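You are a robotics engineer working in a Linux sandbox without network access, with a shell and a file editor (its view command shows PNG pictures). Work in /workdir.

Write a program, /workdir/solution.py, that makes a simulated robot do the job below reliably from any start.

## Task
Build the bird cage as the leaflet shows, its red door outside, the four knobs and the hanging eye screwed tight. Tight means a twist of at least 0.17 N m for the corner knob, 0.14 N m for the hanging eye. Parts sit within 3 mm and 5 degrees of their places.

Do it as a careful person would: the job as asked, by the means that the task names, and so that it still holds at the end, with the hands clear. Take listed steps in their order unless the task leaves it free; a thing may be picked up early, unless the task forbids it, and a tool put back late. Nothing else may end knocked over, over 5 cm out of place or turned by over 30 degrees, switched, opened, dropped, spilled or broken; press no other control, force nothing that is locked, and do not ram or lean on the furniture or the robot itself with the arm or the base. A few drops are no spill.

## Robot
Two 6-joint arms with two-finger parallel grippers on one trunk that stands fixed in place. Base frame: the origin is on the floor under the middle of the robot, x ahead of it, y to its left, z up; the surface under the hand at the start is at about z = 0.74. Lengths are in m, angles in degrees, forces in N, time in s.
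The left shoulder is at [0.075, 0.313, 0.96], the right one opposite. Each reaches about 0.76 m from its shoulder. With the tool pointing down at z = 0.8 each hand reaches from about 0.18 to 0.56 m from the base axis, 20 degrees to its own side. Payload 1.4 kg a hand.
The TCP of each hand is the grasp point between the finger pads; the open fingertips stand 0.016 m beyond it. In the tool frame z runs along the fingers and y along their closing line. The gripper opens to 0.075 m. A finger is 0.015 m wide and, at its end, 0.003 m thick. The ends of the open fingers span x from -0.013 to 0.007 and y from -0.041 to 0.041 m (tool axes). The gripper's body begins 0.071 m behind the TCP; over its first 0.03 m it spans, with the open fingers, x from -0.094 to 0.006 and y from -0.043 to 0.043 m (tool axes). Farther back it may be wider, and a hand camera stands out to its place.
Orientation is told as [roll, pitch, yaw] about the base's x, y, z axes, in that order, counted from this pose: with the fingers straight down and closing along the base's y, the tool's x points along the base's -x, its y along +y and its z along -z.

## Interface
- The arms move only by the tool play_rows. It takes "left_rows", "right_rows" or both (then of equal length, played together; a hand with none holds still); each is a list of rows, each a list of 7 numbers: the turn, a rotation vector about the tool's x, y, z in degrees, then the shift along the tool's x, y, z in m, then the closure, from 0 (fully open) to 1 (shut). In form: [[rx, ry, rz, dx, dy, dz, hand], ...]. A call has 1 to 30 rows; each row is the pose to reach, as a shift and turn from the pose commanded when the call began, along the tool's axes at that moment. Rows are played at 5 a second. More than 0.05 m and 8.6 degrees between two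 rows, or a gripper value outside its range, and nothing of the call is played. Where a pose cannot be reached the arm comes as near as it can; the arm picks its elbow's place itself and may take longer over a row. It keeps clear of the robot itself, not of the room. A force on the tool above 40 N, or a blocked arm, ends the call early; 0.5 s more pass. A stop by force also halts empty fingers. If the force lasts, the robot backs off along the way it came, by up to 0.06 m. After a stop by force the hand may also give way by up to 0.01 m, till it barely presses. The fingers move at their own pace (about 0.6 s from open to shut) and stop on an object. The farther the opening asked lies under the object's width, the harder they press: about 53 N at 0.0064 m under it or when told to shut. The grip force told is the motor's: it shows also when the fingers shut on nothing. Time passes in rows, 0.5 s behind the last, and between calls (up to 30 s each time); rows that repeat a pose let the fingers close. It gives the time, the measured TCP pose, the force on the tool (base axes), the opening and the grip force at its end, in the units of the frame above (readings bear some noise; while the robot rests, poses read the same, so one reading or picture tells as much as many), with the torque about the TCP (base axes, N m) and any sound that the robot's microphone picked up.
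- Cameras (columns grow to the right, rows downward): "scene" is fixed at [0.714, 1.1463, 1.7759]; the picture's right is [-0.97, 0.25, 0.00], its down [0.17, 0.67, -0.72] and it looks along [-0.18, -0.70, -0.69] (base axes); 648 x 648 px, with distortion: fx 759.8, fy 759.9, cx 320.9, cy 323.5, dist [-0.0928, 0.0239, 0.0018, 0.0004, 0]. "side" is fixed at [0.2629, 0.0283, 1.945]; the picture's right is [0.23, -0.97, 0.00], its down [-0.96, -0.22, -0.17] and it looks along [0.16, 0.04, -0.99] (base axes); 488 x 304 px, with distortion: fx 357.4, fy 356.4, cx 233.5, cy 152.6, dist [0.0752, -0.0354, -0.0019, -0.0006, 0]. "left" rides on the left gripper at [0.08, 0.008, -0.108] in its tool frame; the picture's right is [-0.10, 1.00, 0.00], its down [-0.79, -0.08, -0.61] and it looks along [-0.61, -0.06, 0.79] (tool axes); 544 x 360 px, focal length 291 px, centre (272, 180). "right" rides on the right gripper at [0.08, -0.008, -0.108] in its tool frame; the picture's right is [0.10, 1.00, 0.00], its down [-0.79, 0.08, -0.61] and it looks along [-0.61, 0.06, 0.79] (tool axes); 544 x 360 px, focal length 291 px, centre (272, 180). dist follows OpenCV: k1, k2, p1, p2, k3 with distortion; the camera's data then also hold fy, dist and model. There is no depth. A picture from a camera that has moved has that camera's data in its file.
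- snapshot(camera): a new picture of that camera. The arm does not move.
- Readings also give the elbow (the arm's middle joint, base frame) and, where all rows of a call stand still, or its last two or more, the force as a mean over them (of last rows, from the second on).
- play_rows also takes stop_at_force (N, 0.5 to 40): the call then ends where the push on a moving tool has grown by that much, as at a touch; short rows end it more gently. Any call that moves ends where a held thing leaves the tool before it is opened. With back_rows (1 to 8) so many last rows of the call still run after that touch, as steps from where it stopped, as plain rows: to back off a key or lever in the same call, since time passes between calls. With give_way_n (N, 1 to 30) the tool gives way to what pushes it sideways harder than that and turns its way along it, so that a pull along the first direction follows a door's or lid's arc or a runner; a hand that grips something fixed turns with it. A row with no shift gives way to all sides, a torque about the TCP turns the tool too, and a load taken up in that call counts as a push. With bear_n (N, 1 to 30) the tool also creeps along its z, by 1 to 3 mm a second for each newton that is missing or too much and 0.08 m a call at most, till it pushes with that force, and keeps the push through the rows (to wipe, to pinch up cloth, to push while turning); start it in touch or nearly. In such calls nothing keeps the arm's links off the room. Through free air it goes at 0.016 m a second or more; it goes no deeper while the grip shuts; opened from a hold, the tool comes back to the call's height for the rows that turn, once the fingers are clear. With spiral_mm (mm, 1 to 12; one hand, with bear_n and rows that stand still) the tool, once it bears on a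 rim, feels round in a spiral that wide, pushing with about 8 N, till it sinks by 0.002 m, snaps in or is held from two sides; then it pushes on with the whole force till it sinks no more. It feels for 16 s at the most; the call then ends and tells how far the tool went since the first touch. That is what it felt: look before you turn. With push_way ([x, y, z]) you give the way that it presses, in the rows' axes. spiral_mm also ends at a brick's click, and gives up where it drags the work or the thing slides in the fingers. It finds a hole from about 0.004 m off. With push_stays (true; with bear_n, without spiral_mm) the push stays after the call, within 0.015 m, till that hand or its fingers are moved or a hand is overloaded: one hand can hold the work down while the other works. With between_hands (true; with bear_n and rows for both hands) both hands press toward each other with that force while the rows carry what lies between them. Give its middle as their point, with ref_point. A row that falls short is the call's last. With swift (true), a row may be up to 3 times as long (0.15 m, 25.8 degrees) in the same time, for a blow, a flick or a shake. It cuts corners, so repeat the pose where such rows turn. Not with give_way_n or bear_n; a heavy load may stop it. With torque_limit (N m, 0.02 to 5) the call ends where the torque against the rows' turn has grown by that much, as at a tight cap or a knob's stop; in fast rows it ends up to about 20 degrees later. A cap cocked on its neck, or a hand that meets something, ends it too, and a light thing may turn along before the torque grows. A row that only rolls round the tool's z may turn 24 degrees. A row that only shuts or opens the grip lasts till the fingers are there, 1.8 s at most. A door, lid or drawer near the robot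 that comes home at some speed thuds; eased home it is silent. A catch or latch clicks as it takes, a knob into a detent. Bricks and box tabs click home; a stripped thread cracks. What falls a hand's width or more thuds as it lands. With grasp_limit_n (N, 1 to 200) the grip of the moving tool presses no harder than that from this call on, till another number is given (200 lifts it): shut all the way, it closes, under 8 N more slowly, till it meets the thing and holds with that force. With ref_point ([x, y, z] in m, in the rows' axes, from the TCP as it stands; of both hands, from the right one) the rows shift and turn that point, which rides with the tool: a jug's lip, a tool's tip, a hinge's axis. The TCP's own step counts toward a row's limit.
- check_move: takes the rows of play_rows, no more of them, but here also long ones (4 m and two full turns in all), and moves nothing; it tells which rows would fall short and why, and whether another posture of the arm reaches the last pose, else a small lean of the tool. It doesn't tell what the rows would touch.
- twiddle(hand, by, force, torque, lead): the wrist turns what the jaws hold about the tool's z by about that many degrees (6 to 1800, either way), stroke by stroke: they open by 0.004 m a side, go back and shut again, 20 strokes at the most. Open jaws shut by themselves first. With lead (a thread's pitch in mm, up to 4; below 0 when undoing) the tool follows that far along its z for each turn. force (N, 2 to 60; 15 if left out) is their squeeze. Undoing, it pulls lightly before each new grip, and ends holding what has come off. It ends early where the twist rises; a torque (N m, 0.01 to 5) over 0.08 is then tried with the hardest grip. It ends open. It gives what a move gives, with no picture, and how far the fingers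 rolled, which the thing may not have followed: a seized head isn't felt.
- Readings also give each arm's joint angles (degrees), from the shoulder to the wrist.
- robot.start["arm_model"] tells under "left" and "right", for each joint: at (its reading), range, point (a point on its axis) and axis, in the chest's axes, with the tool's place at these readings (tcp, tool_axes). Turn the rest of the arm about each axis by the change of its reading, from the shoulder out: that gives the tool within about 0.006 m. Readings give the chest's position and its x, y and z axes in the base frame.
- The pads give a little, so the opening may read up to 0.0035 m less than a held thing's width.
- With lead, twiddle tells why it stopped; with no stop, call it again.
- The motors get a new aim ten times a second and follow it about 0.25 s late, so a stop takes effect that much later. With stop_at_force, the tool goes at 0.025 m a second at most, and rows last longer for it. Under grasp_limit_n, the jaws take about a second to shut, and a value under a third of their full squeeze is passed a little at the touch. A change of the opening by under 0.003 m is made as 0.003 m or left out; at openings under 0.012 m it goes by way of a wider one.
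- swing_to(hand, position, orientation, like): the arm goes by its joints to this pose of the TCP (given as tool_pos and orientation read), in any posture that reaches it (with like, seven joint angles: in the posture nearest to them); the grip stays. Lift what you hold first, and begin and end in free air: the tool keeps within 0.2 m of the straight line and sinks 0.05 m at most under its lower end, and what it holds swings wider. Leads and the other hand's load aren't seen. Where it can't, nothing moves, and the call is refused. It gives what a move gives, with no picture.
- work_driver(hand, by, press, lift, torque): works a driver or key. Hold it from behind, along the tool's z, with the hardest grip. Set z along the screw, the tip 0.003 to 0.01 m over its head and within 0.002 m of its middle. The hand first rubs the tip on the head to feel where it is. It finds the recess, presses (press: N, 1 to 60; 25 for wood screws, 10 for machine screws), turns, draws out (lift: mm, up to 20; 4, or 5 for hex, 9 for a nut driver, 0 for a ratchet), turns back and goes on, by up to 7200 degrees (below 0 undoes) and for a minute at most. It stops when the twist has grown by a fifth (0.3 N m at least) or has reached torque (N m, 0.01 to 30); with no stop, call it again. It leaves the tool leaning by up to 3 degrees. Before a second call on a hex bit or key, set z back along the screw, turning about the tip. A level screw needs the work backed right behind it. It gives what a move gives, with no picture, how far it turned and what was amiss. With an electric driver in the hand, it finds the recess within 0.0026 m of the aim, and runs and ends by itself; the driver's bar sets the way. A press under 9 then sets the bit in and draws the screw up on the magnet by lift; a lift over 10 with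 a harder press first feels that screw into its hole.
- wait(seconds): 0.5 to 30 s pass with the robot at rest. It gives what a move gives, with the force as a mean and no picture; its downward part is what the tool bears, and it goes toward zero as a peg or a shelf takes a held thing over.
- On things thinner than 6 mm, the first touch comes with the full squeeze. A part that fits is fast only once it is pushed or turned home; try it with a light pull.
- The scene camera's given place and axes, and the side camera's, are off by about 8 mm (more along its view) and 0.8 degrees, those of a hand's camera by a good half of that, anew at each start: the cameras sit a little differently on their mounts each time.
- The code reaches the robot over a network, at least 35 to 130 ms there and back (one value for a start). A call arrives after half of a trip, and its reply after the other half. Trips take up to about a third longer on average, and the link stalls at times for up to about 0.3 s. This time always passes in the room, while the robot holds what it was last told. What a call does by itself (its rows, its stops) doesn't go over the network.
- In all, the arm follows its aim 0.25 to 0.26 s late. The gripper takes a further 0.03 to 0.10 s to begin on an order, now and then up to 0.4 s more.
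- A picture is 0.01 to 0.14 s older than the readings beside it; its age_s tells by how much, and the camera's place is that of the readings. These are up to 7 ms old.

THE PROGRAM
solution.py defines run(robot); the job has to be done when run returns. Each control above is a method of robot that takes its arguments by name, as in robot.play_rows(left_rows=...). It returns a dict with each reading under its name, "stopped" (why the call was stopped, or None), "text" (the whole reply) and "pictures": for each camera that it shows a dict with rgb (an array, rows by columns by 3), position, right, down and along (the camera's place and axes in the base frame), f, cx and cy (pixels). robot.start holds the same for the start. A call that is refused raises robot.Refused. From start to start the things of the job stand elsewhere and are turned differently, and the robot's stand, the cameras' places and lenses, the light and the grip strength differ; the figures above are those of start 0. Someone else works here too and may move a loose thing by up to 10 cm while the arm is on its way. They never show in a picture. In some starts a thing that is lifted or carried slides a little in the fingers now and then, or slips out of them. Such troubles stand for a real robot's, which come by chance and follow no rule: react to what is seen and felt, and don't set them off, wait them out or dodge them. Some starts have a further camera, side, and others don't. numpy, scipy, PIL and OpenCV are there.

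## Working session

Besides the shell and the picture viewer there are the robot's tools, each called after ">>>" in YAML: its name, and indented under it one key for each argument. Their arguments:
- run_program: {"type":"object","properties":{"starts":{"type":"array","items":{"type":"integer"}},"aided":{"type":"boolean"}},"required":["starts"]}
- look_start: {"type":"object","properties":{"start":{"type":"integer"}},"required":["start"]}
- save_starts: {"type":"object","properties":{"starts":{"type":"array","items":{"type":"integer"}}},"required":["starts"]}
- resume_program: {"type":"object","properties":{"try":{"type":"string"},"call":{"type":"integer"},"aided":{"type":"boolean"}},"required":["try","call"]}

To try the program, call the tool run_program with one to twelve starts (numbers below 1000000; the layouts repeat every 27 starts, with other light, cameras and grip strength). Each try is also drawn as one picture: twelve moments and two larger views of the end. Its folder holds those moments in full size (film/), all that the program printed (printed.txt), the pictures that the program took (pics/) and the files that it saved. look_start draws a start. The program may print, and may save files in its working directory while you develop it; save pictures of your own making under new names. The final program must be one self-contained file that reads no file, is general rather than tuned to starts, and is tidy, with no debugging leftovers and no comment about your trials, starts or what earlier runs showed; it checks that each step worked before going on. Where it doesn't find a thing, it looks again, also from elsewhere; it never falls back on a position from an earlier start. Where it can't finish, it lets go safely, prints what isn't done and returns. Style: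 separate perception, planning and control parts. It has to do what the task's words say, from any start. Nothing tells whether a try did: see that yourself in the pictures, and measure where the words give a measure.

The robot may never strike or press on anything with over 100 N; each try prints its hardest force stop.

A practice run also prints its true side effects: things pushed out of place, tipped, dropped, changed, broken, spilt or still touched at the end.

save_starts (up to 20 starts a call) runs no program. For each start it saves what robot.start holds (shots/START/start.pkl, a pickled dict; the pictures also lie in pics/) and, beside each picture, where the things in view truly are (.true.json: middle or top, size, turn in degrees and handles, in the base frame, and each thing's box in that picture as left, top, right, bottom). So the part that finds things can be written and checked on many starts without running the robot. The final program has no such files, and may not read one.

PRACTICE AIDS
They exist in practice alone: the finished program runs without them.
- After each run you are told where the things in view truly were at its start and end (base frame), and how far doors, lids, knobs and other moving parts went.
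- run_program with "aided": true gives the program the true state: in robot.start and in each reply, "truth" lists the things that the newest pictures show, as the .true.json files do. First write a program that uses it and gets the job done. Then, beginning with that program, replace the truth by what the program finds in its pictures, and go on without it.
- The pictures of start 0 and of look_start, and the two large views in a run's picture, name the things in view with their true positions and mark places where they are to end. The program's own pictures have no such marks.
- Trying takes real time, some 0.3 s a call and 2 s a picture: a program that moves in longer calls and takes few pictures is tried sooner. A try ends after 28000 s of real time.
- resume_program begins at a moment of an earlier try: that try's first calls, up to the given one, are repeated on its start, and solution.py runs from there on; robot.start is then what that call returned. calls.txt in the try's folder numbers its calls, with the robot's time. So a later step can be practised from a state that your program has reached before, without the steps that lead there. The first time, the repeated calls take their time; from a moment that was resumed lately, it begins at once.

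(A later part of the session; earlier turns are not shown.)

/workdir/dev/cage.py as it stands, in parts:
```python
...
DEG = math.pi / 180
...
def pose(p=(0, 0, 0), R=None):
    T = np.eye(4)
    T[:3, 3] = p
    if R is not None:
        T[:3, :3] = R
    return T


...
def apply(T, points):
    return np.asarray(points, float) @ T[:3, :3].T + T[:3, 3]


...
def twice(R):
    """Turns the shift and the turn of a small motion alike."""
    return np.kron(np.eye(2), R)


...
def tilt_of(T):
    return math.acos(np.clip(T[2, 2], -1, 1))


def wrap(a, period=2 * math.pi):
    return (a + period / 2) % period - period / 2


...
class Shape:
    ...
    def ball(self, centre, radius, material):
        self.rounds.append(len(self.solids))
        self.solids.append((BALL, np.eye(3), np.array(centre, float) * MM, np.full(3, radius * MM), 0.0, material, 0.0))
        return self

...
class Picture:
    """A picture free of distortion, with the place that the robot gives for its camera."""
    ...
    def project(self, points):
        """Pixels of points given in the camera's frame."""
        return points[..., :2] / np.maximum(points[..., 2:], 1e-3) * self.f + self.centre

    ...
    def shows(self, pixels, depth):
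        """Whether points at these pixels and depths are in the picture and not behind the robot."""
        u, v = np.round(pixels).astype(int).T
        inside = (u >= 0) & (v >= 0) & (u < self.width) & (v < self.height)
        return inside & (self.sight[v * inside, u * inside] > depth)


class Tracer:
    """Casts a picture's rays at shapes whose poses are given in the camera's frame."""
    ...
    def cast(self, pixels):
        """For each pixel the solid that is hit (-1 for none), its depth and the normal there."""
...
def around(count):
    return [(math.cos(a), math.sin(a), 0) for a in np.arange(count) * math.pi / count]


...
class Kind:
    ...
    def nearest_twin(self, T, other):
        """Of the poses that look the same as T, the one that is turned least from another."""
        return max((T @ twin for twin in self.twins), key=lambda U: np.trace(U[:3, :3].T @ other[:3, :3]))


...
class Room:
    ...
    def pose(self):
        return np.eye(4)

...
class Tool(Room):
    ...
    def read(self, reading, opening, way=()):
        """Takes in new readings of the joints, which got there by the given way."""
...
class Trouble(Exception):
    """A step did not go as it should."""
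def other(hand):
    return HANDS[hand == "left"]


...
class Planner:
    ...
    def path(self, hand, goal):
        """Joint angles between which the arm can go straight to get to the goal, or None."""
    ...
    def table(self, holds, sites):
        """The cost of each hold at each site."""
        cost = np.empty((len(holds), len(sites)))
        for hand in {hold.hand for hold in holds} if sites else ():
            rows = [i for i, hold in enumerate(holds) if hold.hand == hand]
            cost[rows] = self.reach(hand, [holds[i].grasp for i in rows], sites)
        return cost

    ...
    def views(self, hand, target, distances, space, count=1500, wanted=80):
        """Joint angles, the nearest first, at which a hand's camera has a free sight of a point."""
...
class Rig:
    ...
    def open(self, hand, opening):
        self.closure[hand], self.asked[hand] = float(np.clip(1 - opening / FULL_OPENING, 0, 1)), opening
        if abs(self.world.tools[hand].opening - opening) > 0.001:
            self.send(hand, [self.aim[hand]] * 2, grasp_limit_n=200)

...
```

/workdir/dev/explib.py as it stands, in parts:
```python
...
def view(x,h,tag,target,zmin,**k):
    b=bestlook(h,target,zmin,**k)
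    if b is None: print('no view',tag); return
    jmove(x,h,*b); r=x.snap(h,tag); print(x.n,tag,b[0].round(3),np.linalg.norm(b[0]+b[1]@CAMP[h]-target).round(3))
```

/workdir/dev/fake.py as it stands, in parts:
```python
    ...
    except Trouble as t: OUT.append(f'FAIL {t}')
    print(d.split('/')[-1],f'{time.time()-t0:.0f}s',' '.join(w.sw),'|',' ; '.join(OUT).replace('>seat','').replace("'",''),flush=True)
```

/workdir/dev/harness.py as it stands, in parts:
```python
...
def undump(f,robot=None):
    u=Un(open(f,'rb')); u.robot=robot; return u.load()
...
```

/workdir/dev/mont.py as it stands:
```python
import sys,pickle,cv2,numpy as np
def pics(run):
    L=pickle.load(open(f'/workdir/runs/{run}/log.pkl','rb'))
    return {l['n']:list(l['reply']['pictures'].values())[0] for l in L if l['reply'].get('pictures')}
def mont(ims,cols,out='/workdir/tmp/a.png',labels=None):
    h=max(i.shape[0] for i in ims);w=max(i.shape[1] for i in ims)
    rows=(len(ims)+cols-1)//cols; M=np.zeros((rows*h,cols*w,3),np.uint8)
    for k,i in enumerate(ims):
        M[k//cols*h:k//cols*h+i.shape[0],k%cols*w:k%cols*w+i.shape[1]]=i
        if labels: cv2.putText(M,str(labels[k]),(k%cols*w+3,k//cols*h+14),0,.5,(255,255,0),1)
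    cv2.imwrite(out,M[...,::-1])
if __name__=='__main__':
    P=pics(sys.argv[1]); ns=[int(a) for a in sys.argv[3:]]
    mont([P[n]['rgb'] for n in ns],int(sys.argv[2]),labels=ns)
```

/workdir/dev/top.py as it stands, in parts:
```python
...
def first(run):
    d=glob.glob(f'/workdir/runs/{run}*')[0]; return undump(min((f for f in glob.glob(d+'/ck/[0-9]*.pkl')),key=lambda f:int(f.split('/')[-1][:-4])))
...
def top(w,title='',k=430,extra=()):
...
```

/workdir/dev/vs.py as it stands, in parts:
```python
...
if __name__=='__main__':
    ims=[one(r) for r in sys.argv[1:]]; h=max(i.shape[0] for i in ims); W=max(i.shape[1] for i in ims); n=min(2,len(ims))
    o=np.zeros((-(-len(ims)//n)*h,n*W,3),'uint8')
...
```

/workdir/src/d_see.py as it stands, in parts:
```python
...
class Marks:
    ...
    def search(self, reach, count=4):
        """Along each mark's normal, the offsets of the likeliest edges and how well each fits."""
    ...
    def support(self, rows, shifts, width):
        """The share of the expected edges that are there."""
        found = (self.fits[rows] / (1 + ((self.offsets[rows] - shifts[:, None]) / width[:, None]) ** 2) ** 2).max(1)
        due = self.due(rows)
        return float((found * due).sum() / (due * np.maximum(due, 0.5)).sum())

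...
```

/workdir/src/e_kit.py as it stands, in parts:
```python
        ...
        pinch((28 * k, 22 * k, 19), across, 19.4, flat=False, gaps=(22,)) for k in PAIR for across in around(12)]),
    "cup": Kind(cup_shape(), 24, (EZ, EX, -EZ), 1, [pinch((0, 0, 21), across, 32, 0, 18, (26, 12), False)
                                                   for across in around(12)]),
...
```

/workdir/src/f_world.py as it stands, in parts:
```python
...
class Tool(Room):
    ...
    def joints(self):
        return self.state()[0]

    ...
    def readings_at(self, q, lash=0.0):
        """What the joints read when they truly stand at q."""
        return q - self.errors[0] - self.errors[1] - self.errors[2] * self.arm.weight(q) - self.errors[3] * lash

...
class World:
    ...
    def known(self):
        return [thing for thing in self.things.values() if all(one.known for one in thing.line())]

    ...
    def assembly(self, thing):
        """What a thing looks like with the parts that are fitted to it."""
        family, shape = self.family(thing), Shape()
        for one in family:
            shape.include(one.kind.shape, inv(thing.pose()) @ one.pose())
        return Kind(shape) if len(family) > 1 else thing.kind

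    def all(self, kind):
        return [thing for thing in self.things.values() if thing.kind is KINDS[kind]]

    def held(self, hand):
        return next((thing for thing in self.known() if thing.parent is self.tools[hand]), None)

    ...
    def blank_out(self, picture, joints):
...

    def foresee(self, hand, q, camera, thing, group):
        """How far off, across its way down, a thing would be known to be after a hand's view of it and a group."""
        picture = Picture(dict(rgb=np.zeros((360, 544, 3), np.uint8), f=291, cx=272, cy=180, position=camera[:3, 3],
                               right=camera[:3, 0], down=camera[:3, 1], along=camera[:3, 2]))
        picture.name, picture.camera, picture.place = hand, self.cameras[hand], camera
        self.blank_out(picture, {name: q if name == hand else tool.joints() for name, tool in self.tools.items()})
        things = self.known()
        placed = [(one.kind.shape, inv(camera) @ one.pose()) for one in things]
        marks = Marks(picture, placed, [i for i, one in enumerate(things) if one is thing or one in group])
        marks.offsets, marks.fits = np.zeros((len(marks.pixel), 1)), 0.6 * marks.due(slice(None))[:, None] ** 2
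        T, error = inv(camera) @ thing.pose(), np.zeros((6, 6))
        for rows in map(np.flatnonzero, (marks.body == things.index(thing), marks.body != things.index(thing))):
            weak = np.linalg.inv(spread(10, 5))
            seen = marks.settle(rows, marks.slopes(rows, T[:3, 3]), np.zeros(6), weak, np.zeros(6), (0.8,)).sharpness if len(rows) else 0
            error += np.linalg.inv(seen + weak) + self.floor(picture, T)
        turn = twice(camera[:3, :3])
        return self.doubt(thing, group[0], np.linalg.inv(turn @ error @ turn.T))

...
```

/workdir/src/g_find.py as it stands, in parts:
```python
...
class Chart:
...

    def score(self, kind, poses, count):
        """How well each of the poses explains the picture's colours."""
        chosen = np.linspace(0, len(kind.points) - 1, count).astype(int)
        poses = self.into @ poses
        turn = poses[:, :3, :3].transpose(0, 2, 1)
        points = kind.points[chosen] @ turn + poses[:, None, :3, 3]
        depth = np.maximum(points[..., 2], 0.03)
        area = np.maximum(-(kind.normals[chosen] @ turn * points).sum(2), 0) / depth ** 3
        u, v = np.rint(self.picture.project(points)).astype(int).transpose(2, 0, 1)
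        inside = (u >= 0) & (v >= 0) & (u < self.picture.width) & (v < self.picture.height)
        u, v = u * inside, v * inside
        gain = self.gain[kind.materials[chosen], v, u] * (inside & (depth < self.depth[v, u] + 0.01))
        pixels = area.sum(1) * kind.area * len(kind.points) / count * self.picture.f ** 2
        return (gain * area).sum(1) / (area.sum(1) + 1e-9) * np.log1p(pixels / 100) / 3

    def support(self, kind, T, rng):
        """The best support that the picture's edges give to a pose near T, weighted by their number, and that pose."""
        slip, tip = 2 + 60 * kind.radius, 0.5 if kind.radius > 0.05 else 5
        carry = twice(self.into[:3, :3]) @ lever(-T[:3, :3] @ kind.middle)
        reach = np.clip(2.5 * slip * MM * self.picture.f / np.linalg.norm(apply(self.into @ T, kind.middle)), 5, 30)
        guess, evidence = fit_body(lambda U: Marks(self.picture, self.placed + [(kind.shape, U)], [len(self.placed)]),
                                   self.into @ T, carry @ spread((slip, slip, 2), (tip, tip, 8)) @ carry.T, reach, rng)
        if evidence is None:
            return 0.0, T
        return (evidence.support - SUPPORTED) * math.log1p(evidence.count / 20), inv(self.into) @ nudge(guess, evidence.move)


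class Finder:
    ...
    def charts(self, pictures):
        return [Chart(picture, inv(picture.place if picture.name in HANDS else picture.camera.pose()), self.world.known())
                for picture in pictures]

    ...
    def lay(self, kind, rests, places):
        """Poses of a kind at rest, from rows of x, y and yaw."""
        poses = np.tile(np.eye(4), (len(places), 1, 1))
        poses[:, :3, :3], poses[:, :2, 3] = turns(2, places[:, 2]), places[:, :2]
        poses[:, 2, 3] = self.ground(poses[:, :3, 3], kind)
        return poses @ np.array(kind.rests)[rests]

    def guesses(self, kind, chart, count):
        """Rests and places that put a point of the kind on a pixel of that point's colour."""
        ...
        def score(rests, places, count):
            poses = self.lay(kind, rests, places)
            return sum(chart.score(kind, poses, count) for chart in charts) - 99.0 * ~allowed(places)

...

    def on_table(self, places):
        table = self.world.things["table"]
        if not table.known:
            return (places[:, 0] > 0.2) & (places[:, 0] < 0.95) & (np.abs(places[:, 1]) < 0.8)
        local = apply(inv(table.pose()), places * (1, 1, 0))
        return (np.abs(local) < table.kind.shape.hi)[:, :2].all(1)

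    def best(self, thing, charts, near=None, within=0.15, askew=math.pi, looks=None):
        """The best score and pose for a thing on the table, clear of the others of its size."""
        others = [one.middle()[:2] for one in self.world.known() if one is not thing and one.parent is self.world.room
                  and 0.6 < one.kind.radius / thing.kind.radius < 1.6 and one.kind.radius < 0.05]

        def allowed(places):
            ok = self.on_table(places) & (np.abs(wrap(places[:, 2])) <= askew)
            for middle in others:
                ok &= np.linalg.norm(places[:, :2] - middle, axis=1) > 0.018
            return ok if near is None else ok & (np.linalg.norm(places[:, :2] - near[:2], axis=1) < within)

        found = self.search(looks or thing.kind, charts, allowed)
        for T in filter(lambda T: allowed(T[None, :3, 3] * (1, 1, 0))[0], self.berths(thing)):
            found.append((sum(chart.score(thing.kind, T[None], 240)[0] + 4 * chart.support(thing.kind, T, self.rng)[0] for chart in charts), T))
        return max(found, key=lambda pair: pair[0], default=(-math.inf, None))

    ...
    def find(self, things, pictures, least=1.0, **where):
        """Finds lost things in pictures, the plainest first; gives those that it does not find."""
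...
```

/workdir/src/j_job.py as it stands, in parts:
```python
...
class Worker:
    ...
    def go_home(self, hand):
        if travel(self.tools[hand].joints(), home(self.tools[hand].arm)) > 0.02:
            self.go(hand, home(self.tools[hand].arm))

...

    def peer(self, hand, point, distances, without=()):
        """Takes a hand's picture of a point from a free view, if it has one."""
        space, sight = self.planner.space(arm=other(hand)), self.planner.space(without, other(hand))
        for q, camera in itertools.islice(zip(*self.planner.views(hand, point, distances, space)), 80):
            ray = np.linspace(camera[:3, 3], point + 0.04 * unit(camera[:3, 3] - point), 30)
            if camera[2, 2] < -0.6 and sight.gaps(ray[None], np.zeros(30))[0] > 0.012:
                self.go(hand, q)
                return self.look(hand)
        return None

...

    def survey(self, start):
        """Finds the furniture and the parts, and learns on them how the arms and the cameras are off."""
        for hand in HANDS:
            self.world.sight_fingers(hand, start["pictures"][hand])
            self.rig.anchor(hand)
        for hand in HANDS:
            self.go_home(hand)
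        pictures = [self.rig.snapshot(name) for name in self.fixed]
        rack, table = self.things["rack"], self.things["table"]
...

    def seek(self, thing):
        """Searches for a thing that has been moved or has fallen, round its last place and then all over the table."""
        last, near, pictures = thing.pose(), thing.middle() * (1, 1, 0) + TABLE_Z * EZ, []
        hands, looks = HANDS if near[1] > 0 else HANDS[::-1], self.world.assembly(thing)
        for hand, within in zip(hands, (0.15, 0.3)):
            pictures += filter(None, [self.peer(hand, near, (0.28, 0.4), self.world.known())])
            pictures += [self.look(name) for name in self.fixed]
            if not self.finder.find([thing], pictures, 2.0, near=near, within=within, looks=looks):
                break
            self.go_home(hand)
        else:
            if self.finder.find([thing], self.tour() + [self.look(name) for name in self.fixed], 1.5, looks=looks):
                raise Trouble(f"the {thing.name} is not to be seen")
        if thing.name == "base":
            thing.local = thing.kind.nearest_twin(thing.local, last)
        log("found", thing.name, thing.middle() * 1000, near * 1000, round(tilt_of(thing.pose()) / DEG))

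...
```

```bash
cd /workdir/dev; for s in 27 28 35 36 37 38 39 40 41 42 43 44; do echo -n "$s: "; ./L 034_start$s | awk '/score/{n=$3; if($4 ~ /^[1-4]$/){v=$5}else{v=$4}; printf "%s %s%s ", substr(n,1,3), v, (n=="knob" && $NF!=90)?"*":""} /END|Error|Trouble/{print $0}'; done; sed -i 's/k=1.6/k=1.05/; s/n=min(2,len(ims))/n=min(3,len(ims))/' vs.py; python vs.py 034_start{27,28,35,36,37,38}
```

```text
27: rac 9.3 bas 13.9 roo 13.8 tra 13.5 lea 19.1 cup 15.1 doo 10.3 cup 10.2 kno 9.5 kno 9.2 kno 7.1* kno 5.9 [37] END
28: rac 10.5 bas 10.8 tra 10.1 roo 7.9 lea 9.7 cup 14.5 doo 12.5 cup 15.9 kno 10.6 kno 4.6 kno 7.8 kno 3.4* eye 5.5     raise Trouble(f"the {hand} arm finds no free path")
cage.Trouble: the left arm finds no free path
35: rac 12.8 bas 15.8 tra 13.6 roo 13.5 lea 20.5 cup 16.9 doo 13.9 cup 9.9 kno 6.3 kno 8.6 kno 6.1 kno 5.6 eye 3.3     raise Trouble(f"the {hand} arm finds no free path")
cage.Trouble: the left arm finds no free path
36: rac 9.6 roo 13.2 bas 11.9 tra 8.0 lea 20.0 cup 12.2 doo 10.6 cup 11.8 kno 11.4 kno 6.9 kno 6.4* kno 3.7 eye 10.4 [40] END
37: rac 11.1 roo 14.1 bas 13.5 tra 12.3 lea 21.2 cup 14.7 doo 9.3 cup 10.2 kno 8.8 kno 7.8 kno 8.6 kno 6.7 eye 6.3 [39] END
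38: rac 10.3 roo 13.4 bas 13.1 tra 7.1 lea 21.0 cup 14.3 doo 12.0 kno 11.1 kno 8.7 kno 8.2 kno 4.1 eye 9.9 [37] END
39: rac 12.3 bas 14.1 tra 4.6 roo 6.3 lea 19.8 doo 14.6 cup 10.8 cup 10.7 kno 12.6 kno 9.1 kno 10.3 kno 7.1 eye 9.8     raise Trouble(f"the {hand} arm finds no free path")
cage.Trouble: the left arm finds no free path
40: rac 11.2 bas 13.8 roo 13.6 tra 12.8 lea 18.8 doo 13.9 cup 13.0 cup 5.1 kno 10.6 kno 10.8 kno 7.6 kno 9.4 eye 8.4 [41] END
41: rac 9.3 bas 13.2 roo 12.9 tra 9.1 lea 20.0 doo 25.9 cup 13.2 cup 7.8 kno 10.4 kno 10.8 kno 9.9 kno 9.1 eye 2.5 [38] END
42: rac 8.7 bas 15.9 tra 13.3 roo 13.0 lea 19.5 doo 21.7 cup 10.8 cup 9.3 kno 9.2 kno 10.8 kno 10.4 kno 9.4 eye 7.1 [37] END
43: rac 11.1 roo 13.5 tra 13.5 bas 11.8 lea 20.0 cup 13.2 doo 9.3 cup 10.4 kno 12.2 kno 11.0 kno 8.1 kno 6.4 eye 5.2 [43] END
44: rac 8.2 tra 13.5 roo 13.2 bas 9.5 lea 17.8 cup 10.6 doo 8.6 cup 8.6 kno 7.7 kno 7.0 kno 2.5 eye 7.8     raise Trouble(f"the {hand} arm finds no free path")
cage.Trouble: the right arm finds no free path
```

View /workdir/tmp/a.png

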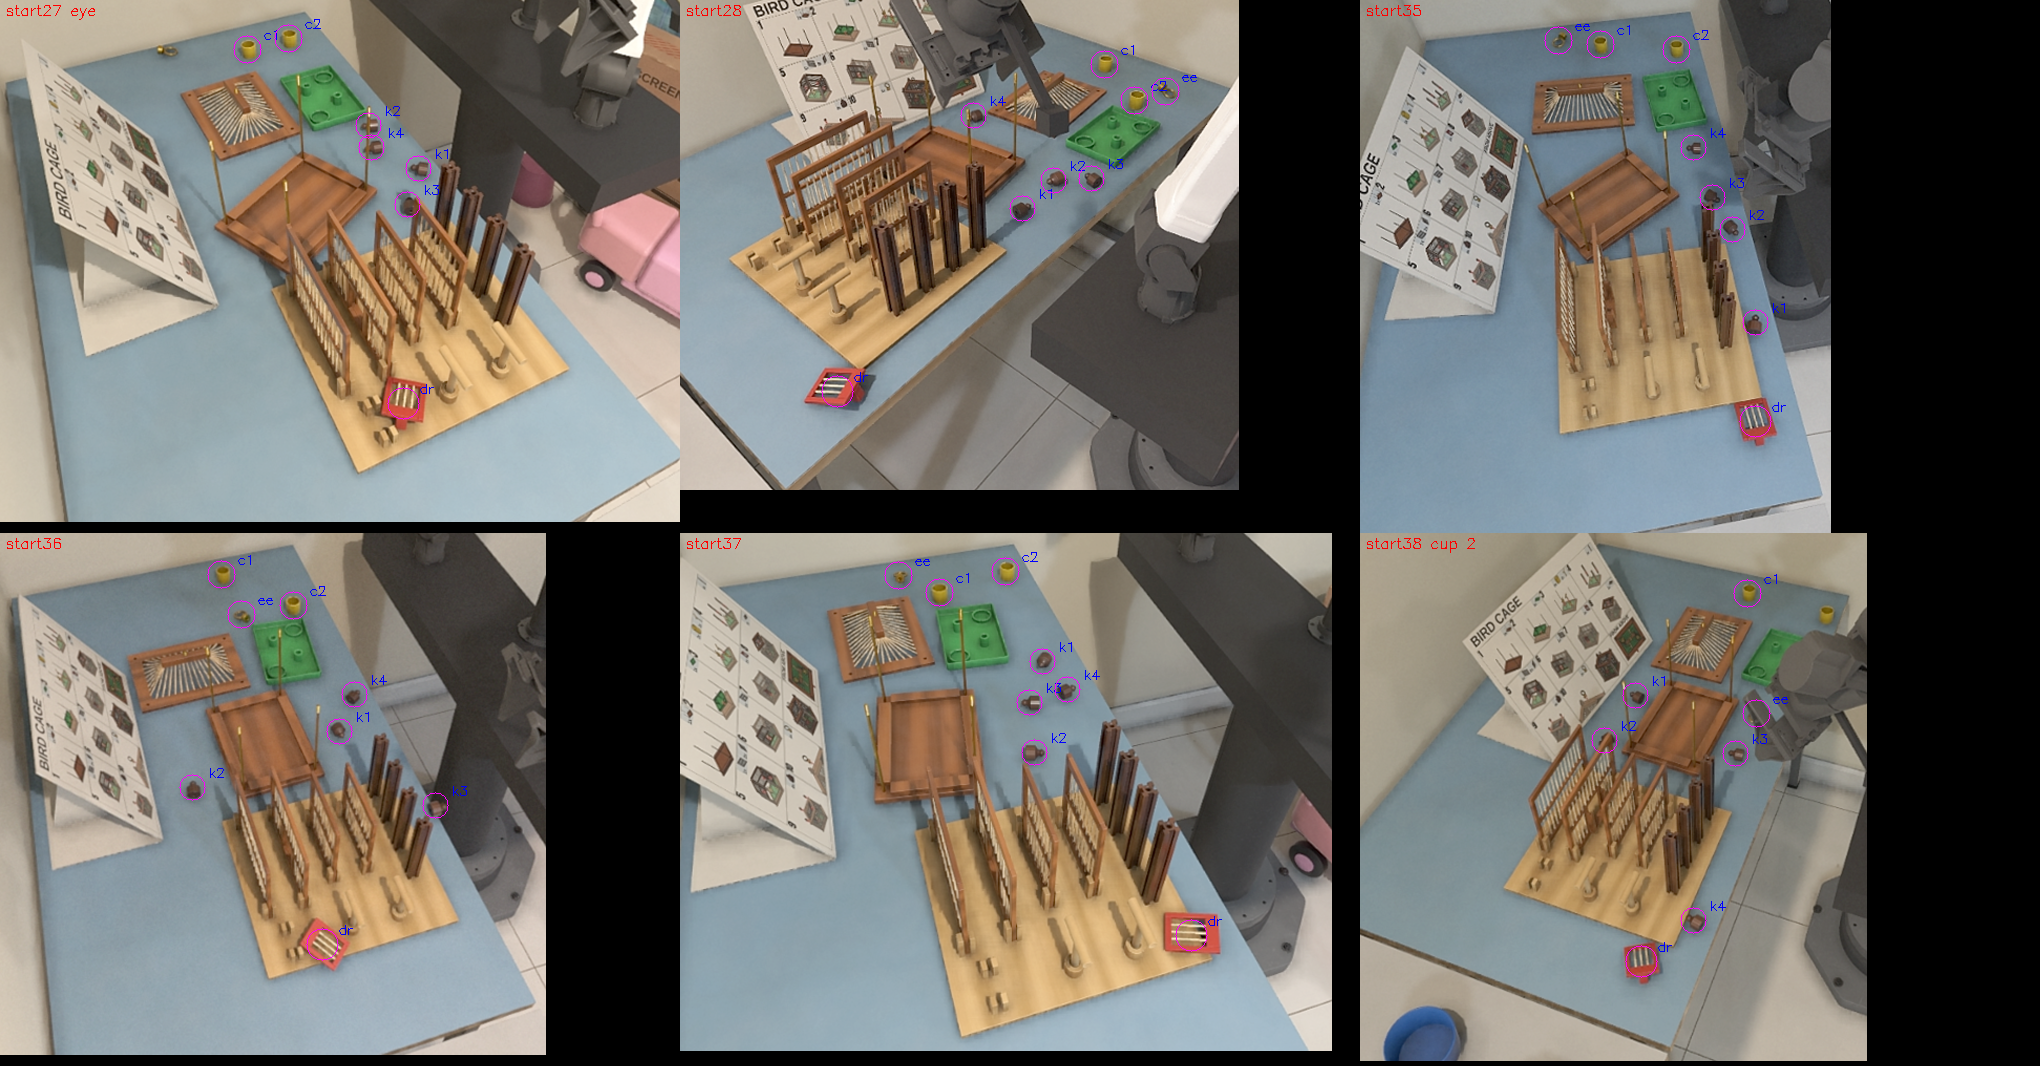

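```bash
cd /workdir/dev; cat > fd.py <<'E'
from env import *
cage.log=lambda *a:0
def load(run):
    w,pics,close=undump(glob.glob(f'/workdir/runs/{run}*')[0]+'/pics.pkl')
    for p in pics+sum(close.values(),[]): p.smooth=cv2.GaussianBlur(p.rgb.astype(np.float32),(0,0),.6); p.sight=p.sight.astype('f4')
    return w,pics,close
if __name__=='__main__':
  w,pics,close=load(sys.argv[1]); t=w.things[sys.argv[2]]; t.known=False; F=w.finder; ch=F.charts(pics)
  for rep in range(2):
    for s,T in F.search(t.kind,ch,F.on_table)[:4]:
        print(round(s,1),(apply(T,t.kind.middle)*1e3).round(),round(tilt_of(T)/DEG),np.array([c.score(t.kind,T[None],240)[0] for c in ch]).round(1),np.array([4*c.support(t.kind,T,F.rng)[0] for c in ch]).round(1))
    print()
E
python fd.py 034_start27 eye; python fd.py 034_start38 "cup 2"; sed -n 140,323p ../src/d_see.py
```

```text
2.1 [ 635. -402.  747.] 101 [0.3 0.2 0.  0.  0.  0.  0.  0. ] [0.9 0.5 0.  0.  0.  0.  0.  0. ]
0.6 [ 646. -411.  762.] 0 [0.2 0.1 0.  0.  0.  0.  0.  0. ] [0.1 0.1 0.  0.  0.  0.  0.  0. ]
0.6 [ 649. -408.  762.] 0 [0.1 0.1 0.  0.  0.  0.  0.  0. ] [-0.2  0.3  0.   0.   0.   0.   0.   0. ]
0.5 [ 649. -408.  762.] 0 [0.1 0.1 0.  0.  0.  0.  0.  0. ] [-0.1  0.3  0.   0.   0.   0.   0.   0. ]

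2.0 [ 635. -402.  747.] 101 [0.3 0.2 0.  0.  0.  0.  0.  0. ] [0.9 0.5 0.  0.  0.  0.  0.  0. ]
0.6 [ 647. -408.  762.] 0 [0.2 0.1 0.  0.  0.  0.  0.  0. ] [0.1 0.2 0.  0.  0.  0.  0.  0. ]
0.5 [ 648. -411.  762.] 0 [0.2 0.1 0.  0.  0.  0.  0.  0. ] [ 0.1 -0.1  0.   0.   0.   0.   0.   0. ]
0.3 [ 648. -408.  762.] 0 [0.1 0.  0.  0.  0.  0.  0.  0. ] [-0.  -0.2  0.   0.   0.   0.   0.   0. ]

5.0 [ 366. -367.  755.] 0 [0.  0.  0.  0.  0.  0.8 0.  0. ] [0. 0. 0. 0. 0. 4. 0. 0.]
4.6 [ 366. -367.  755.] 180 [0.  0.  0.  0.  0.  0.9 0.  0. ] [0.  0.  0.  0.  0.  3.6 0.  0. ]
4.5 [ 366. -367.  755.] 180 [0.  0.  0.  0.  0.  0.8 0.  0. ] [0.  0.  0.  0.  0.  3.6 0.  0. ]
1.9 [ 367. -366.  756.] 90 [0.  0.  0.  0.  0.  0.8 0.  0. ] [0.  0.  0.  0.  0.  0.5 0.  0. ]

4.9 [ 366. -367.  755.] 0 [0.  0.  0.  0.  0.  0.9 0.  0. ] [0.  0.  0.  0.  0.  4.1 0.  0. ]
4.6 [ 366. -367.  755.] 180 [0.  0.  0.  0.  0.  0.8 0.  0. ] [0.  0.  0.  0.  0.  3.7 0.  0. ]
4.5 [ 366. -367.  755.] 180 [0.  0.  0.  0.  0.  0.8 0.  0. ] [0.  0.  0.  0.  0.  3.7 0.  0. ]
4.4 [ 366. -367.  755.] 180 [0.  0.  0.  0.  0.  0.8 0.  0. ] [0.  0.  0.  0.  0.  3.6 0.  0. ]

        self.sort_out(Tracer(picture, placed))
        self.point += self.inset
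        self.pixel = picture.project(self.point)

    def scatter(self, index, shape, T):
        """Marks at even spacing along the part of a shape's outline that lies in the picture."""
        A, B, solid, facing, inset = shape.outline(inv(T)[:3, 3])
        a, b = apply(T, A), apply(T, B)
        f, w, h = self.picture.f, self.picture.width * 0.52, self.picture.height * 0.52
        start, end = np.zeros(len(A)), np.ones(len(A))
        for plane, least in (((0, 0, 1), 0.02), ((f, 0, w), 0), ((-f, 0, w), 0), ((0, f, h), 0), ((0, -f, h), 0)):
            da, db = a @ plane - least, b @ plane - least
            cut = da / (da - db + 1e-12)
            start, end = np.where(da < 0, np.maximum(start, cut), start), np.where(db < 0, np.minimum(end, cut), end)
            facing = facing & ((da > 0) | (db > 0))
        first, last = (a + (b - a) * share[:, None] for share in (start, end))
        length = np.linalg.norm(self.picture.project(last) - self.picture.project(first), axis=1) * (facing & (end > start))
        spacing = np.clip(length.sum() / 250, 1.5, 7)
        count = (length / spacing + np.arange(len(A)) * 0.618 % 1).astype(int)
        line = np.repeat(np.arange(len(A)), count)
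        share = (np.arange(len(line)) - np.repeat(np.cumsum(count) - count, count) + 0.5) / count[line]
        share = share * first[line, 2] / (share * first[line, 2] + (1 - share) * last[line, 2])
        points = first[line] + (last - first)[line] * share[:, None]
        return np.full(len(line), index), solid[line], points, (b - a)[line], inset[line] @ T[:3, :3].T

    def aim(self, run):
        self.pixel = self.picture.project(self.point)
        along = self.picture.project(self.point + 1e-3 * run) - self.pixel
        self.normal = along[:, ::-1] * (1, -1) / (np.linalg.norm(along, axis=1, keepdims=True) + 1e-12)

    def keep(self, chosen):
        for name, value in list(vars(self).items()):
            if isinstance(value, np.ndarray):
                setattr(self, name, value[chosen])

    def sort_out(self, tracer):
        """Drops marks that are hidden or lie on no real edge."""
        n = len(self.pixel)
        reach = np.clip(0.0009 * self.picture.f / self.point[:, 2:], 0.35, 1.0)
        pixels = np.vstack([self.pixel - reach * self.normal, self.pixel + reach * self.normal])
        solid, depth, normal = tracer.cast(pixels)
        material = np.where((solid >= 0) & self.picture.shows(pixels, depth), tracer.material[solid], UNKNOWN).reshape(2, n)
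        own = solid.reshape(2, n) == tracer.first[self.body] + self.solid
        behind = depth.reshape(2, n) - self.point[:, 2]
        slack = 0.0015 + 3 * reach[:, 0] * self.point[:, 2] / self.picture.f
        visible = own.any(0) & (own | (behind > -slack)).all(0)
        crease = (normal[:n] * normal[n:]).sum(1) < 0.7
        apart = (~own & (behind > 0.004)).any(0)
        self.sides, self.outward = material.T, own[0] - 1.0 * own[1]
        self.keep(visible & (crease | apart | (material[0] != material[1])))

    def search(self, reach, count=4):
        """Along each mark's normal, the offsets of the likeliest edges and how well each fits."""
        step = 0.5 if reach <= 6 else 1.0
        margin = int(round(2 / step))
        offsets = np.arange(-int(reach / step) - margin, int(reach / step) + margin + 1) * step
        grid = self.pixel[:, None] + offsets[:, None] * self.normal[:, None]
        side = self.normal[:, None, ::-1] * (1.2, -1.2)
        strips = [cv2.remap(self.picture.smooth, (grid + k * side).astype(np.float32), None, cv2.INTER_LINEAR,
                            borderMode=cv2.BORDER_REPLICATE) for k in (-1, 0, 1)]
        profile, lag = sum(strips) / 3, int(round(1 / step))
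        slope = np.zeros(profile.shape[:2])
        slope[:, lag:-lag] = np.linalg.norm(profile[:, 2 * lag:] - profile[:, :-2 * lag], axis=2)
        inner = slope[:, margin:-margin]
        before, after = slope[:, margin - 1:-margin - 1], slope[:, margin + 1:-margin + 1]
        row, col = np.nonzero((inner > before) & (inner >= after) & (inner > 6))
        top, before, after = inner[row, col], before[row, col], after[row, col]
        offset = offsets[col + margin] + step * 0.5 * (before - after) / (before + after - 2 * top)
        first, second = profile[row, col], profile[row, col + 2 * margin]
        contrast = top / (np.linalg.norm(first + second, axis=1) / 2 + 60)
        aslant = np.linalg.norm(strips[2][row, col + margin] - strips[0][row, col + margin], axis=1) / (1.2 * top)
        fit = np.tanh(contrast / 0.15) * np.exp(-(aslant / 0.6) ** 2) * self.agreement(row, tone(second) - tone(first))
        fit *= self.picture.shows(grid[row, col + margin], self.point[row, 2])
        order = np.lexsort((-fit, row))
        rank = np.arange(len(row)) - np.searchsorted(row[order], row[order])
        order, rank = order[rank < count], rank[rank < count]
        self.offsets, self.fits = np.zeros((2, len(self.pixel), count))
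        self.offsets[row[order], rank], self.fits[row[order], rank] = offset[order], fit[order]

    def agreement(self, row, seen):
        """How well seen steps of tone agree with those between the materials on a mark's two sides."""
        sides = self.sides[row]
        scale = np.array([0.45, 0.12, 0.12])
        expected, seen = (TONES[sides[:, 1]] - TONES[sides[:, 0]]) / scale, seen / scale
        size = (expected ** 2).sum(1)
        share = np.clip((seen * expected).sum(1) / (size + 1e-9), 0.4, 1.4)
        miss = ((seen - share[:, None] * expected) ** 2).sum(1) / (1.5 + 0.06 * size)
        fit = np.exp(-0.5 * miss) * np.where(sides[:, 0] == sides[:, 1], 0.6, 1.0)
        return np.where((sides == UNKNOWN).any(1), 0.5, fit)

    def slopes(self, rows, origin):
        """How fast marks move along their normals, in pixels, as their body shifts and turns about a point."""
        point, normal = self.point[rows], self.normal[rows]
        pull = np.column_stack([normal, -(normal * point[:, :2]).sum(1) / point[:, 2]]) * self.picture.f / point[:, 2:]
        return np.hstack([pull, np.cross(point - origin, pull)])

    def seek(self, slopes, mean, precision, reach, rng):
        """The move of the marks' body, within reach, that brings most of them onto edges."""
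        rows = rng.permutation(len(slopes))[:300]
        slopes, metric = slopes[rows], slopes.T @ slopes / len(slopes)
        cells, moves = np.arange(-int(reach) - 1, int(reach) + 2), np.zeros((1, 6))
        for jitter in reach / 3 * np.array([1, 0.4, 0.25, 0.15, 0.1, 0.06]):
            near = (cells[:, None] - self.offsets[rows, None]) / max(min(jitter, reach / 6), 1)
            table = (self.fits[rows, None] / (1 + near ** 2)).max(2) * (np.abs(cells) <= reach)
            root = np.linalg.cholesky(np.linalg.inv(precision + 2 * metric / jitter ** 2))
            count = 1500 if len(moves) == 1 else 600
            moves = np.vstack([moves, moves[rng.integers(len(moves), size=count)] + rng.normal(size=(count, 6)) @ root.T])
            hits = np.clip(np.rint(moves @ slopes.T).astype(int) - cells[0], 0, len(cells) - 1)
            score = table[np.arange(len(rows)), hits].sum(1) - 0.25 * ((moves - mean) @ precision * (moves - mean)).sum(1)
            moves = moves[np.argsort(-score)[:25]]
        return moves[0]

    def settle(self, rows, slopes, mean, precision, move, widths):
        """Robust least squares for the move of the marks' body; gives it with the edges' evidence."""
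        offsets, fits, index = self.offsets[rows], self.fits[rows], np.arange(len(rows))
        scale = MM * self.picture.f / self.point[rows, 2]
        heading = np.floor(np.arctan2(*self.normal[rows].T) * 4 / math.pi + 0.5).astype(int) % 4
        edge = np.unique((self.body[rows] * 100 + self.solid[rows]) * 4 + heading, return_inverse=True)[1]
        swell = self.outward[rows] * np.hypot(0.3, 0.25 * scale)
        slopes, move = np.column_stack([slopes, swell]), np.append(move, 0)
        for width in widths:
            weights = fits / (1 + ((offsets - (slopes @ move)[:, None]) / width) ** 2) ** 2
            best = weights.argmax(1)
            weight = weights[index, best]
            trust = weight / (0.15 * width ** 2 + np.bincount(edge, weight)[edge] * (0.12 ** 2 + (0.1 * scale) ** 2))
            H, b = slopes.T @ (slopes * trust[:, None]), slopes.T @ (trust * offsets[index, best])
            H[6, 6] += 1
            sharpness, pull = H[:6, :6] - np.outer(H[6, :6], H[6, :6]) / H[6, 6], b[:6] - H[6, :6] * b[6] / H[6, 6]
            move[:6] = np.linalg.solve(sharpness + precision, pull + precision @ mean)
            move[6] = (b[6] - H[6, :6] @ move[:6]) / H[6, 6]
        return Evidence(move[:6], sharpness, pull, self.support(rows, slopes @ move, 1 + 0.15 * scale), len(rows))

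    def support(self, rows, shifts, width):
        """The share of the expected edges that are there."""
        found = (self.fits[rows] / (1 + ((self.offsets[rows] - shifts[:, None]) / width[:, None]) ** 2) ** 2).max(1)
        due = self.due(rows)
        return float((found * due).sum() / (due * np.maximum(due, 0.5)).sum())

    def due(self, rows):
        """How surely each mark's edge shows in a picture."""
        sides = self.sides[rows]
        return np.where(sides[:, 0] == sides[:, 1], 0.25, np.where((sides == UNKNOWN).any(1), 0.5, 1.0))


Evidence = collections.namedtuple("Evidence", "move sharpness pull support count")


class FingerMarks(Marks):
    """Marks on the outline of a hand's own open fingers, which are darker than what lies behind them."""

    def __init__(self, picture, tool, opening):
        self.picture, lines = picture, []
        z, front, back, thick, setback = FINGER[:-1].T * MM
        for k in PAIR:
            outer = np.column_stack([front, k * (thick + opening / 2), z])
            inner = np.column_stack([back, k * (setback + opening / 2), z])
            lines += [(a, b, (0, k, 0)) for a, b in zip(outer, outer[1:])] + [(a, b, (0, -k, 0)) for a, b in zip(inner, inner[1:])]
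            lines.append(((front[0], k * opening / 2, z[0]), outer[0], EZ))
        a, b, out = (np.repeat(column, 6, axis=0) for column in zip(*lines))
        local = a + (b - a) * (np.arange(len(a))[:, None] % 6 + 0.5) / 6
        self.point, self.solid, self.body = apply(tool, local), np.arange(len(a)) // 6, np.zeros(len(a), int)
        self.aim((b - a) @ tool[:3, :3].T)
        self.normal *= np.sign(((picture.project(apply(tool, local + MM * out)) - self.pixel) * self.normal).sum(1))[:, None]
        self.sides, self.outward = np.tile((BLACK, TABLE), (len(a), 1)), np.full(len(a), 0.3)

    def agreement(self, row, seen):
        return np.tanh(np.maximum(seen[:, 0], 0) / 0.4)


def fit_body(make_marks, T, covariance, reach, rng):
    """Fits a rigid body, from coarse to fine, whose pose in the camera's frame is expected to be T."""
    precision, guess = np.linalg.inv(covariance), T
    while True:
        marks, mean, move = make_marks(guess), gap(T, guess), np.zeros(6)
        rows = np.arange(len(marks.pixel))
        if len(rows) < 6:
            return guess, None
        marks.search(reach, 6 if reach > 6 else 3)
        slopes = marks.slopes(rows, guess[:3, 3])
        if reach <= 4:
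            return guess, marks.settle(rows, slopes, mean, precision, move, (1.5, 1.0, 0.8, 0.8))
        move = marks.seek(slopes, mean, precision, reach, rng)
        guess = nudge(guess, marks.settle(rows, slopes, mean, precision, move, np.full(3, max(reach / 10, 1))).move)
        reach = max(reach / 2.5, 4)
```

```bash
cd /workdir; cat > dev/ed.py <<'E'
def sub(f,a,b):
    f='/workdir/src/'+f; s=open(f).read(); assert s.count(a)==1,(f,a,s.count(a)); open(f,'w').write(s.replace(a,b))
def between(f,a,b,new):
    """replaces from a up to (not including) b"""
    f='/workdir/src/'+f; s=open(f).read(); assert s.count(a)==1,(f,a,s.count(a)); i=s.index(a); j=s.index(b,i+len(a)) if b else len(s); open(f,'w').write(s[:i]+new+s[j:])
E
cd dev; python - <<'E'
from ed import *
between('g_find.py','    def search(self','    def on_table','''    def search(self, kind, charts, allowed, around=None):
        """The likeliest resting poses of a kind with their scores: one at each of several places, or several around one."""
        def score(rests, places, count):
            poses = self.lay(kind, rests, places)
            return sum(chart.score(kind, poses, count) for chart in charts) - 99.0 * ~allowed(places)

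        if around is None:
            rests, places = map(np.concatenate, zip(*(self.guesses(kind, chart, 16000 // len(charts)) for chart in charts)))
        else:
            rests = self.rng.integers(len(kind.rests), size=1500)
            places = np.column_stack([self.rng.normal(around[:2], kind.radius / 5, (1500, 2)), self.rng.uniform(-math.pi, math.pi, 1500)])
        chosen = self.rng.permutation(np.flatnonzero(allowed(places)))[:5000]
        rests, places, found = rests[chosen], places[chosen], []
        scores = score(rests, places, 60)
        while len(found) < 6 and scores.max(initial=-99) > -50:
            best = scores.argmax()
            rest, cloud = rests[best], places[best:best + 1]
            for size in (0.2, 0.12, 0.07, 0.04, 0.025):
                jitter = self.rng.normal(size=(120, 3)) * size * (kind.radius, kind.radius, 1.6)
                cloud = np.vstack([cloud, cloud[self.rng.integers(len(cloud), size=120)] + jitter])
                merits = score(np.full(len(cloud), rest), cloud, 240)
                cloud = cloud[np.argsort(-merits)[:8]]
            T = self.lay(kind, [rest], cloud[:1])[0]
            supports, fitted = zip(*(chart.support(kind, T, self.rng) for chart in charts))
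            U = fitted[np.argmax(supports)]
            cloud[0] = (*apply(U, kind.middle)[:2], cloud[0, 2] + gap(U, T)[5])
            found.append((merits.max() + 4 * sum(supports), self.lay(kind, [rest], cloud[:1])[0]))
            period = 2 * math.pi / len(kind.twins) if kind.rests[rest][2, 2] > 0.99 else 2 * math.pi
            for centre in (places[best], cloud[0]):
                scores[np.linalg.norm(places[:, :2] - centre[:2], axis=1) < min(kind.radius, 0.05) if around is None else
                       (rests == rest) & (np.abs(wrap(places[:, 2] - centre[2], period)) < 35 * DEG)] = -99
        return sorted(found, key=lambda pair: -pair[0])

''')
sub('g_find.py','''        found = self.search(looks or thing.kind, charts, allowed)
''','''        kind = looks or thing.kind
        found = self.search(kind, charts, allowed)
        for score, T in found[:2]:
            middle = apply(T, kind.middle)
            showing = [chart for chart in charts if chart.shows(middle, kind.radius)]
            found += self.search(kind, showing, allowed, middle) if showing and score > 0.4 * found[0][0] else []
''')
sub('g_find.py','''    def score(self, kind, poses, count):''','''    def shows(self, middle, radius):
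        """Whether the picture shows some of a ball."""
        points = apply(self.into, middle + CORNERS * radius / 2)
        return self.picture.shows(self.picture.project(points), points[:, 2]).any()

    def score(self, kind, poses, count):''')
sub('g_find.py','''        slip, tip = 2 + 60''','''        if not self.shows(apply(T, kind.middle), kind.radius):
            return 0.0, T
        slip, tip = 2 + 60''')
E
cat > fd2.py <<'E'
from fd import *
def turn(kind,T,U):
    if len(kind.twins)>2: return math.degrees(math.acos(np.clip(T[:3,2]@U[:3,2],-1,1)))
    return np.linalg.norm(gap(kind.nearest_twin(T,U),U)[3:])/DEG
for run in sys.argv[1:]:
    w,pics,close=load(run); F=w.finder; t0=time.time(); small=[t for k in('cup','door','knob','eye') for t in w.world.all(k)]
    ref=[]
    for n,ps in close.items():
        t=w.things[n]; T0=t.pose()
        if ps and not F.find([t],ps,1.0,near=t.middle(),within=.04): ref.append((t.kind,t.pose(),ps[0],n))
    for t in small: t.known=False
    t0=time.time(); sc={}
    cage.log=lambda *a: sc.__setitem__(a[1],a[2])
    for kinds in (("cup", "door"), ("knob",), ("eye",)): F.find([t for k in kinds for t in w.world.all(k)],pics,2.0)
    o=[]
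    for t in small:
        if not t.known: o.append(t.name+' LOST'); continue
        c=[(np.linalg.norm(apply(T,k.middle)-t.middle()),T,p) for k,T,p,n in ref if k is t.kind]
        if not c: o.append(t.name+'?'); continue
        d,T,p=min(c,key=lambda c:c[0]); t.known=False; ch=F.charts([p])[0]; t.known=True
        o.append(f"{t.name[0]}:{sc[t.name]:.0f} {d*1e3:.0f}mm {turn(t.kind,T,t.pose()):.0f}d")
    print(run,f'{time.time()-t0:.0f}s',' | '.join(o),flush=True); cage.log=lambda *a:0
E
(python fd2.py 034_start{27,36,37,38} > /tmp/f1.txt 2>&1 &  python fd2.py 034_start{40,41,42,43} > /tmp/f2.txt 2>&1; wait); cat /tmp/f1.txt /tmp/f2.txt
```

```text
034_start27 18s c:16 0mm 0d | c:11 0mm 0d | door? | k:10 1mm 0d | k:9 1mm 0d | k:9 1mm 1d | k:6 1mm 0d | eye?
034_start36 19s c:12 1mm 0d | c:12 3mm 0d | d:11 1mm 0d | k:12 0mm 2d | k:7 308mm 167d | k:9 1mm 1d | k:4 0mm 1d | e:10 2mm 1d
034_start37 19s c:15 163mm 0d | c:10 0mm 0d | d:9 1mm 0d | k:9 1mm 0d | k:9 1mm 0d | k:8 0mm 1d | k:7 1mm 1d | e:6 1mm 1d
034_start38 17s c:15 1mm 0d | c:5 203mm 0d | d:12 3mm 0d | k:11 271mm 20d | k:8 1mm 1d | k:9 269mm 59d | k:4 1mm 0d | e:10 2mm 0d
034_start40 20s c:13 0mm 0d | c:5 2mm 0d | d:14 2mm 1d | k:11 2mm 1d | k:11 1mm 1d | k:9 1mm 2d | k:8 2mm 1d | e:9 1mm 1d
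034_start41 19s c:14 0mm 0d | c:8 1mm 0d | door? | k:10 1mm 2d | k:11 2mm 3d | k:10 98mm 142d | k:9 1mm 2d | e:2 1mm 2d
034_start42 20s c:11 1mm 0d | c:9 2mm 0d | door? | k:11 0mm 2d | k:11 1mm 3d | k:9 131mm 19d | k:9 5mm 0d | e:7 1mm 1d
034_start43 18s c:12 1mm 180d | c:10 1mm 0d | d:9 1mm 0d | k:12 1mm 0d | k:11 1mm 3d | k:8 0mm 0d | k:6 0mm 1d | e:5 1mm 2d
```

```bash
cd /workdir/dev; python - <<'E'
from ed import *
sub('e_kit.py','24, (EZ, EX, -EZ), 1,','24, (EZ, EX), 1,')
between('f_world.py','    def foresee(','        things = self.known()\n        placed','''    def imagine(self, hand, q, camera):
        """An empty picture, as a hand would take it at the joint angles q."""
        picture = Picture(dict(rgb=np.zeros((360, 544, 3), np.uint8), f=291, cx=272, cy=180, position=camera[:3, 3],
                               right=camera[:3, 0], down=camera[:3, 1], along=camera[:3, 2]))
        picture.name, picture.camera, picture.place = hand, self.cameras[hand], camera
        self.blank_out(picture, {name: q if name == hand else tool.joints() for name, tool in self.tools.items()})
        return picture

    def plainness(self, picture, points):
        """How well a picture shows points: 1 from near, less from afar, 0 if hidden."""
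        into = inv(picture.place)
        points = apply(into, points)
        pixels, distance = picture.project(points), np.linalg.norm(points, axis=1)
        shown = picture.shows(pixels, points[:, 2]) & (np.abs(pixels - picture.centre) < picture.centre - 15).all(1)
        tracer = Tracer(picture, [(thing.kind.shape, into @ thing.pose()) for thing in self.known()])
        shown[shown] = tracer.cast(pixels[shown])[1] > points[shown, 2] - 0.02
        return shown * np.clip((0.6 - distance) / 0.3, 0, 1)

    def foresee(self, hand, q, camera, thing, group):
        """How far off, across its way down, a thing would be known to be after a hand's view of it and a group."""
        picture = self.imagine(hand, q, camera)
''')
between('j_job.py','    def peer(','    def survey(','''    def peer(self, hand, points, wanted):
        """Takes the picture by a hand that shows most of what is wanted of some points, if there is one that shows enough."""
        space, options = self.planner.space(arm=other(hand)), []
        for target in self.world.rng.choice(points, 8, p=wanted / wanted.sum()):
            steep = [view for view in zip(*self.planner.views(hand, target, (0.2, 0.38), space, 500)) if view[1][2, 2] < -0.55]
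            options += [(wanted @ self.world.plainness(self.world.imagine(hand, *view), points), view[0]) for view in steep[:24:3]]
        for gain, q in sorted(options, key=lambda option: -option[0])[:4]:
            corners = self.planner.path(hand, q) if gain > 2.5 else None
            if corners is not None:
                self.rig.travel(hand, corners)
                return self.look(hand)
        return None

    def tour(self, near=np.zeros(3), within=9.0):
        """Has the free hands take pictures of the table, or of a part of it, until they have shown its spots about twice."""
        spots = itertools.product(np.arange(-0.33, 0.2, 0.045), np.arange(-0.58, 0.6, 0.045), [0.018])
        points, pictures = apply(self.things["table"].pose(), list(spots)), []
        wanted = 1e-6 + (np.linalg.norm(points[:, :2] - near[:2], axis=1) < within)
        for hand in HANDS:
            own = points[:, 1] * self.tools[hand].arm.side > -0.15
            for _ in range(0 if self.world.held(hand) else 7):
                picture = self.peer(hand, points[own], wanted[own])
                if picture is None:
                    self.go_home(hand)
                    break
                pictures.append(picture)
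                wanted *= 1 - 0.75 * self.world.plainness(picture, points)
        return pictures

''')
between('j_job.py','    def seek(','        if thing.name == "base":','''    def seek(self, thing):
        """Searches for a thing that has been moved or has fallen, round its last place and then all over the table."""
        last, near, looks = thing.pose(), thing.middle(), self.world.assembly(thing)
        thing.known = False
        for within in (0.15, 9.0, 9.0):
            pictures = self.tour(near, within) + [self.look(name) for name in self.fixed]
            if not self.finder.find([thing], pictures, 2.0, near=near, within=within, looks=looks):
                break
        else:
            raise Trouble(f"the {thing.name} is not to be seen")
''')
sub('j_job.py','''        for kinds in (("cup", "door"), ("knob",), ("eye",)):
            self.finder.find([thing for kind in kinds for thing in self.world.all(kind)], pictures, 2.0)
        return pictures
''','''        for kinds in (("cup", "door"), ("knob",), ("eye",)):
            self.finder.find([thing for kind in kinds for thing in self.world.all(kind)], pictures, 2.0)
        for thing in self.things.values():
            if not thing.known:
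                self.seek(thing)
        self.planner.surveyed = True
''')
E
cat > tv.py <<'E'
from top import *
cage.log=lambda *a:0
class F(Builder):
    def look(s,h,only=None):
        t=s.tools[h]; p=s.world.imagine(h,t.joints(),s.world.cameras[h].pose()); s.n+=h[0]; return p
class R:
    def __init__(s,w): s.w=w
    def travel(s,h,c): t=s.w.tools[h]; t.read(t.readings_at(c[-1]),.075)
ims=[]
for run in sys.argv[1:]:
    w=first(run); w.__class__=F; w.rig=R(w); w.n=''; t0=time.time(); P=w.tour(); im=top(w,run+w.n); print(w.n,time.time()-t0)
    pts=apply(w.things['table'].pose(),list(itertools.product(np.arange(-0.34,0.2,0.02),np.arange(-0.59,0.6,0.02),[.018]))); c=sum(w.world.plainness(p,pts) for p in P)
    for p,v in zip(pts,c): cv2.circle(im,(int((.75-p[1])*430),int((.9-p[0])*430)),2,(0,0,255) if v<.3 else (0,200,255) if v<1 else (0,200,0),-1)
    ims.append(im)
cv2.imwrite('/workdir/tmp/a.png',np.vstack([np.hstack(ims[i:i+2]) for i in range(0,len(ims),2)]))
E
python tv.py 034_start{27,38,42,43}
```

```text
lllllllrrrrrrr 19.623586893081665
lllllllrrrrrrr 11.801947116851807
lllllllrrrrrrr 38.88602304458618
lllllllrrrrrrr 4.266708135604858
```

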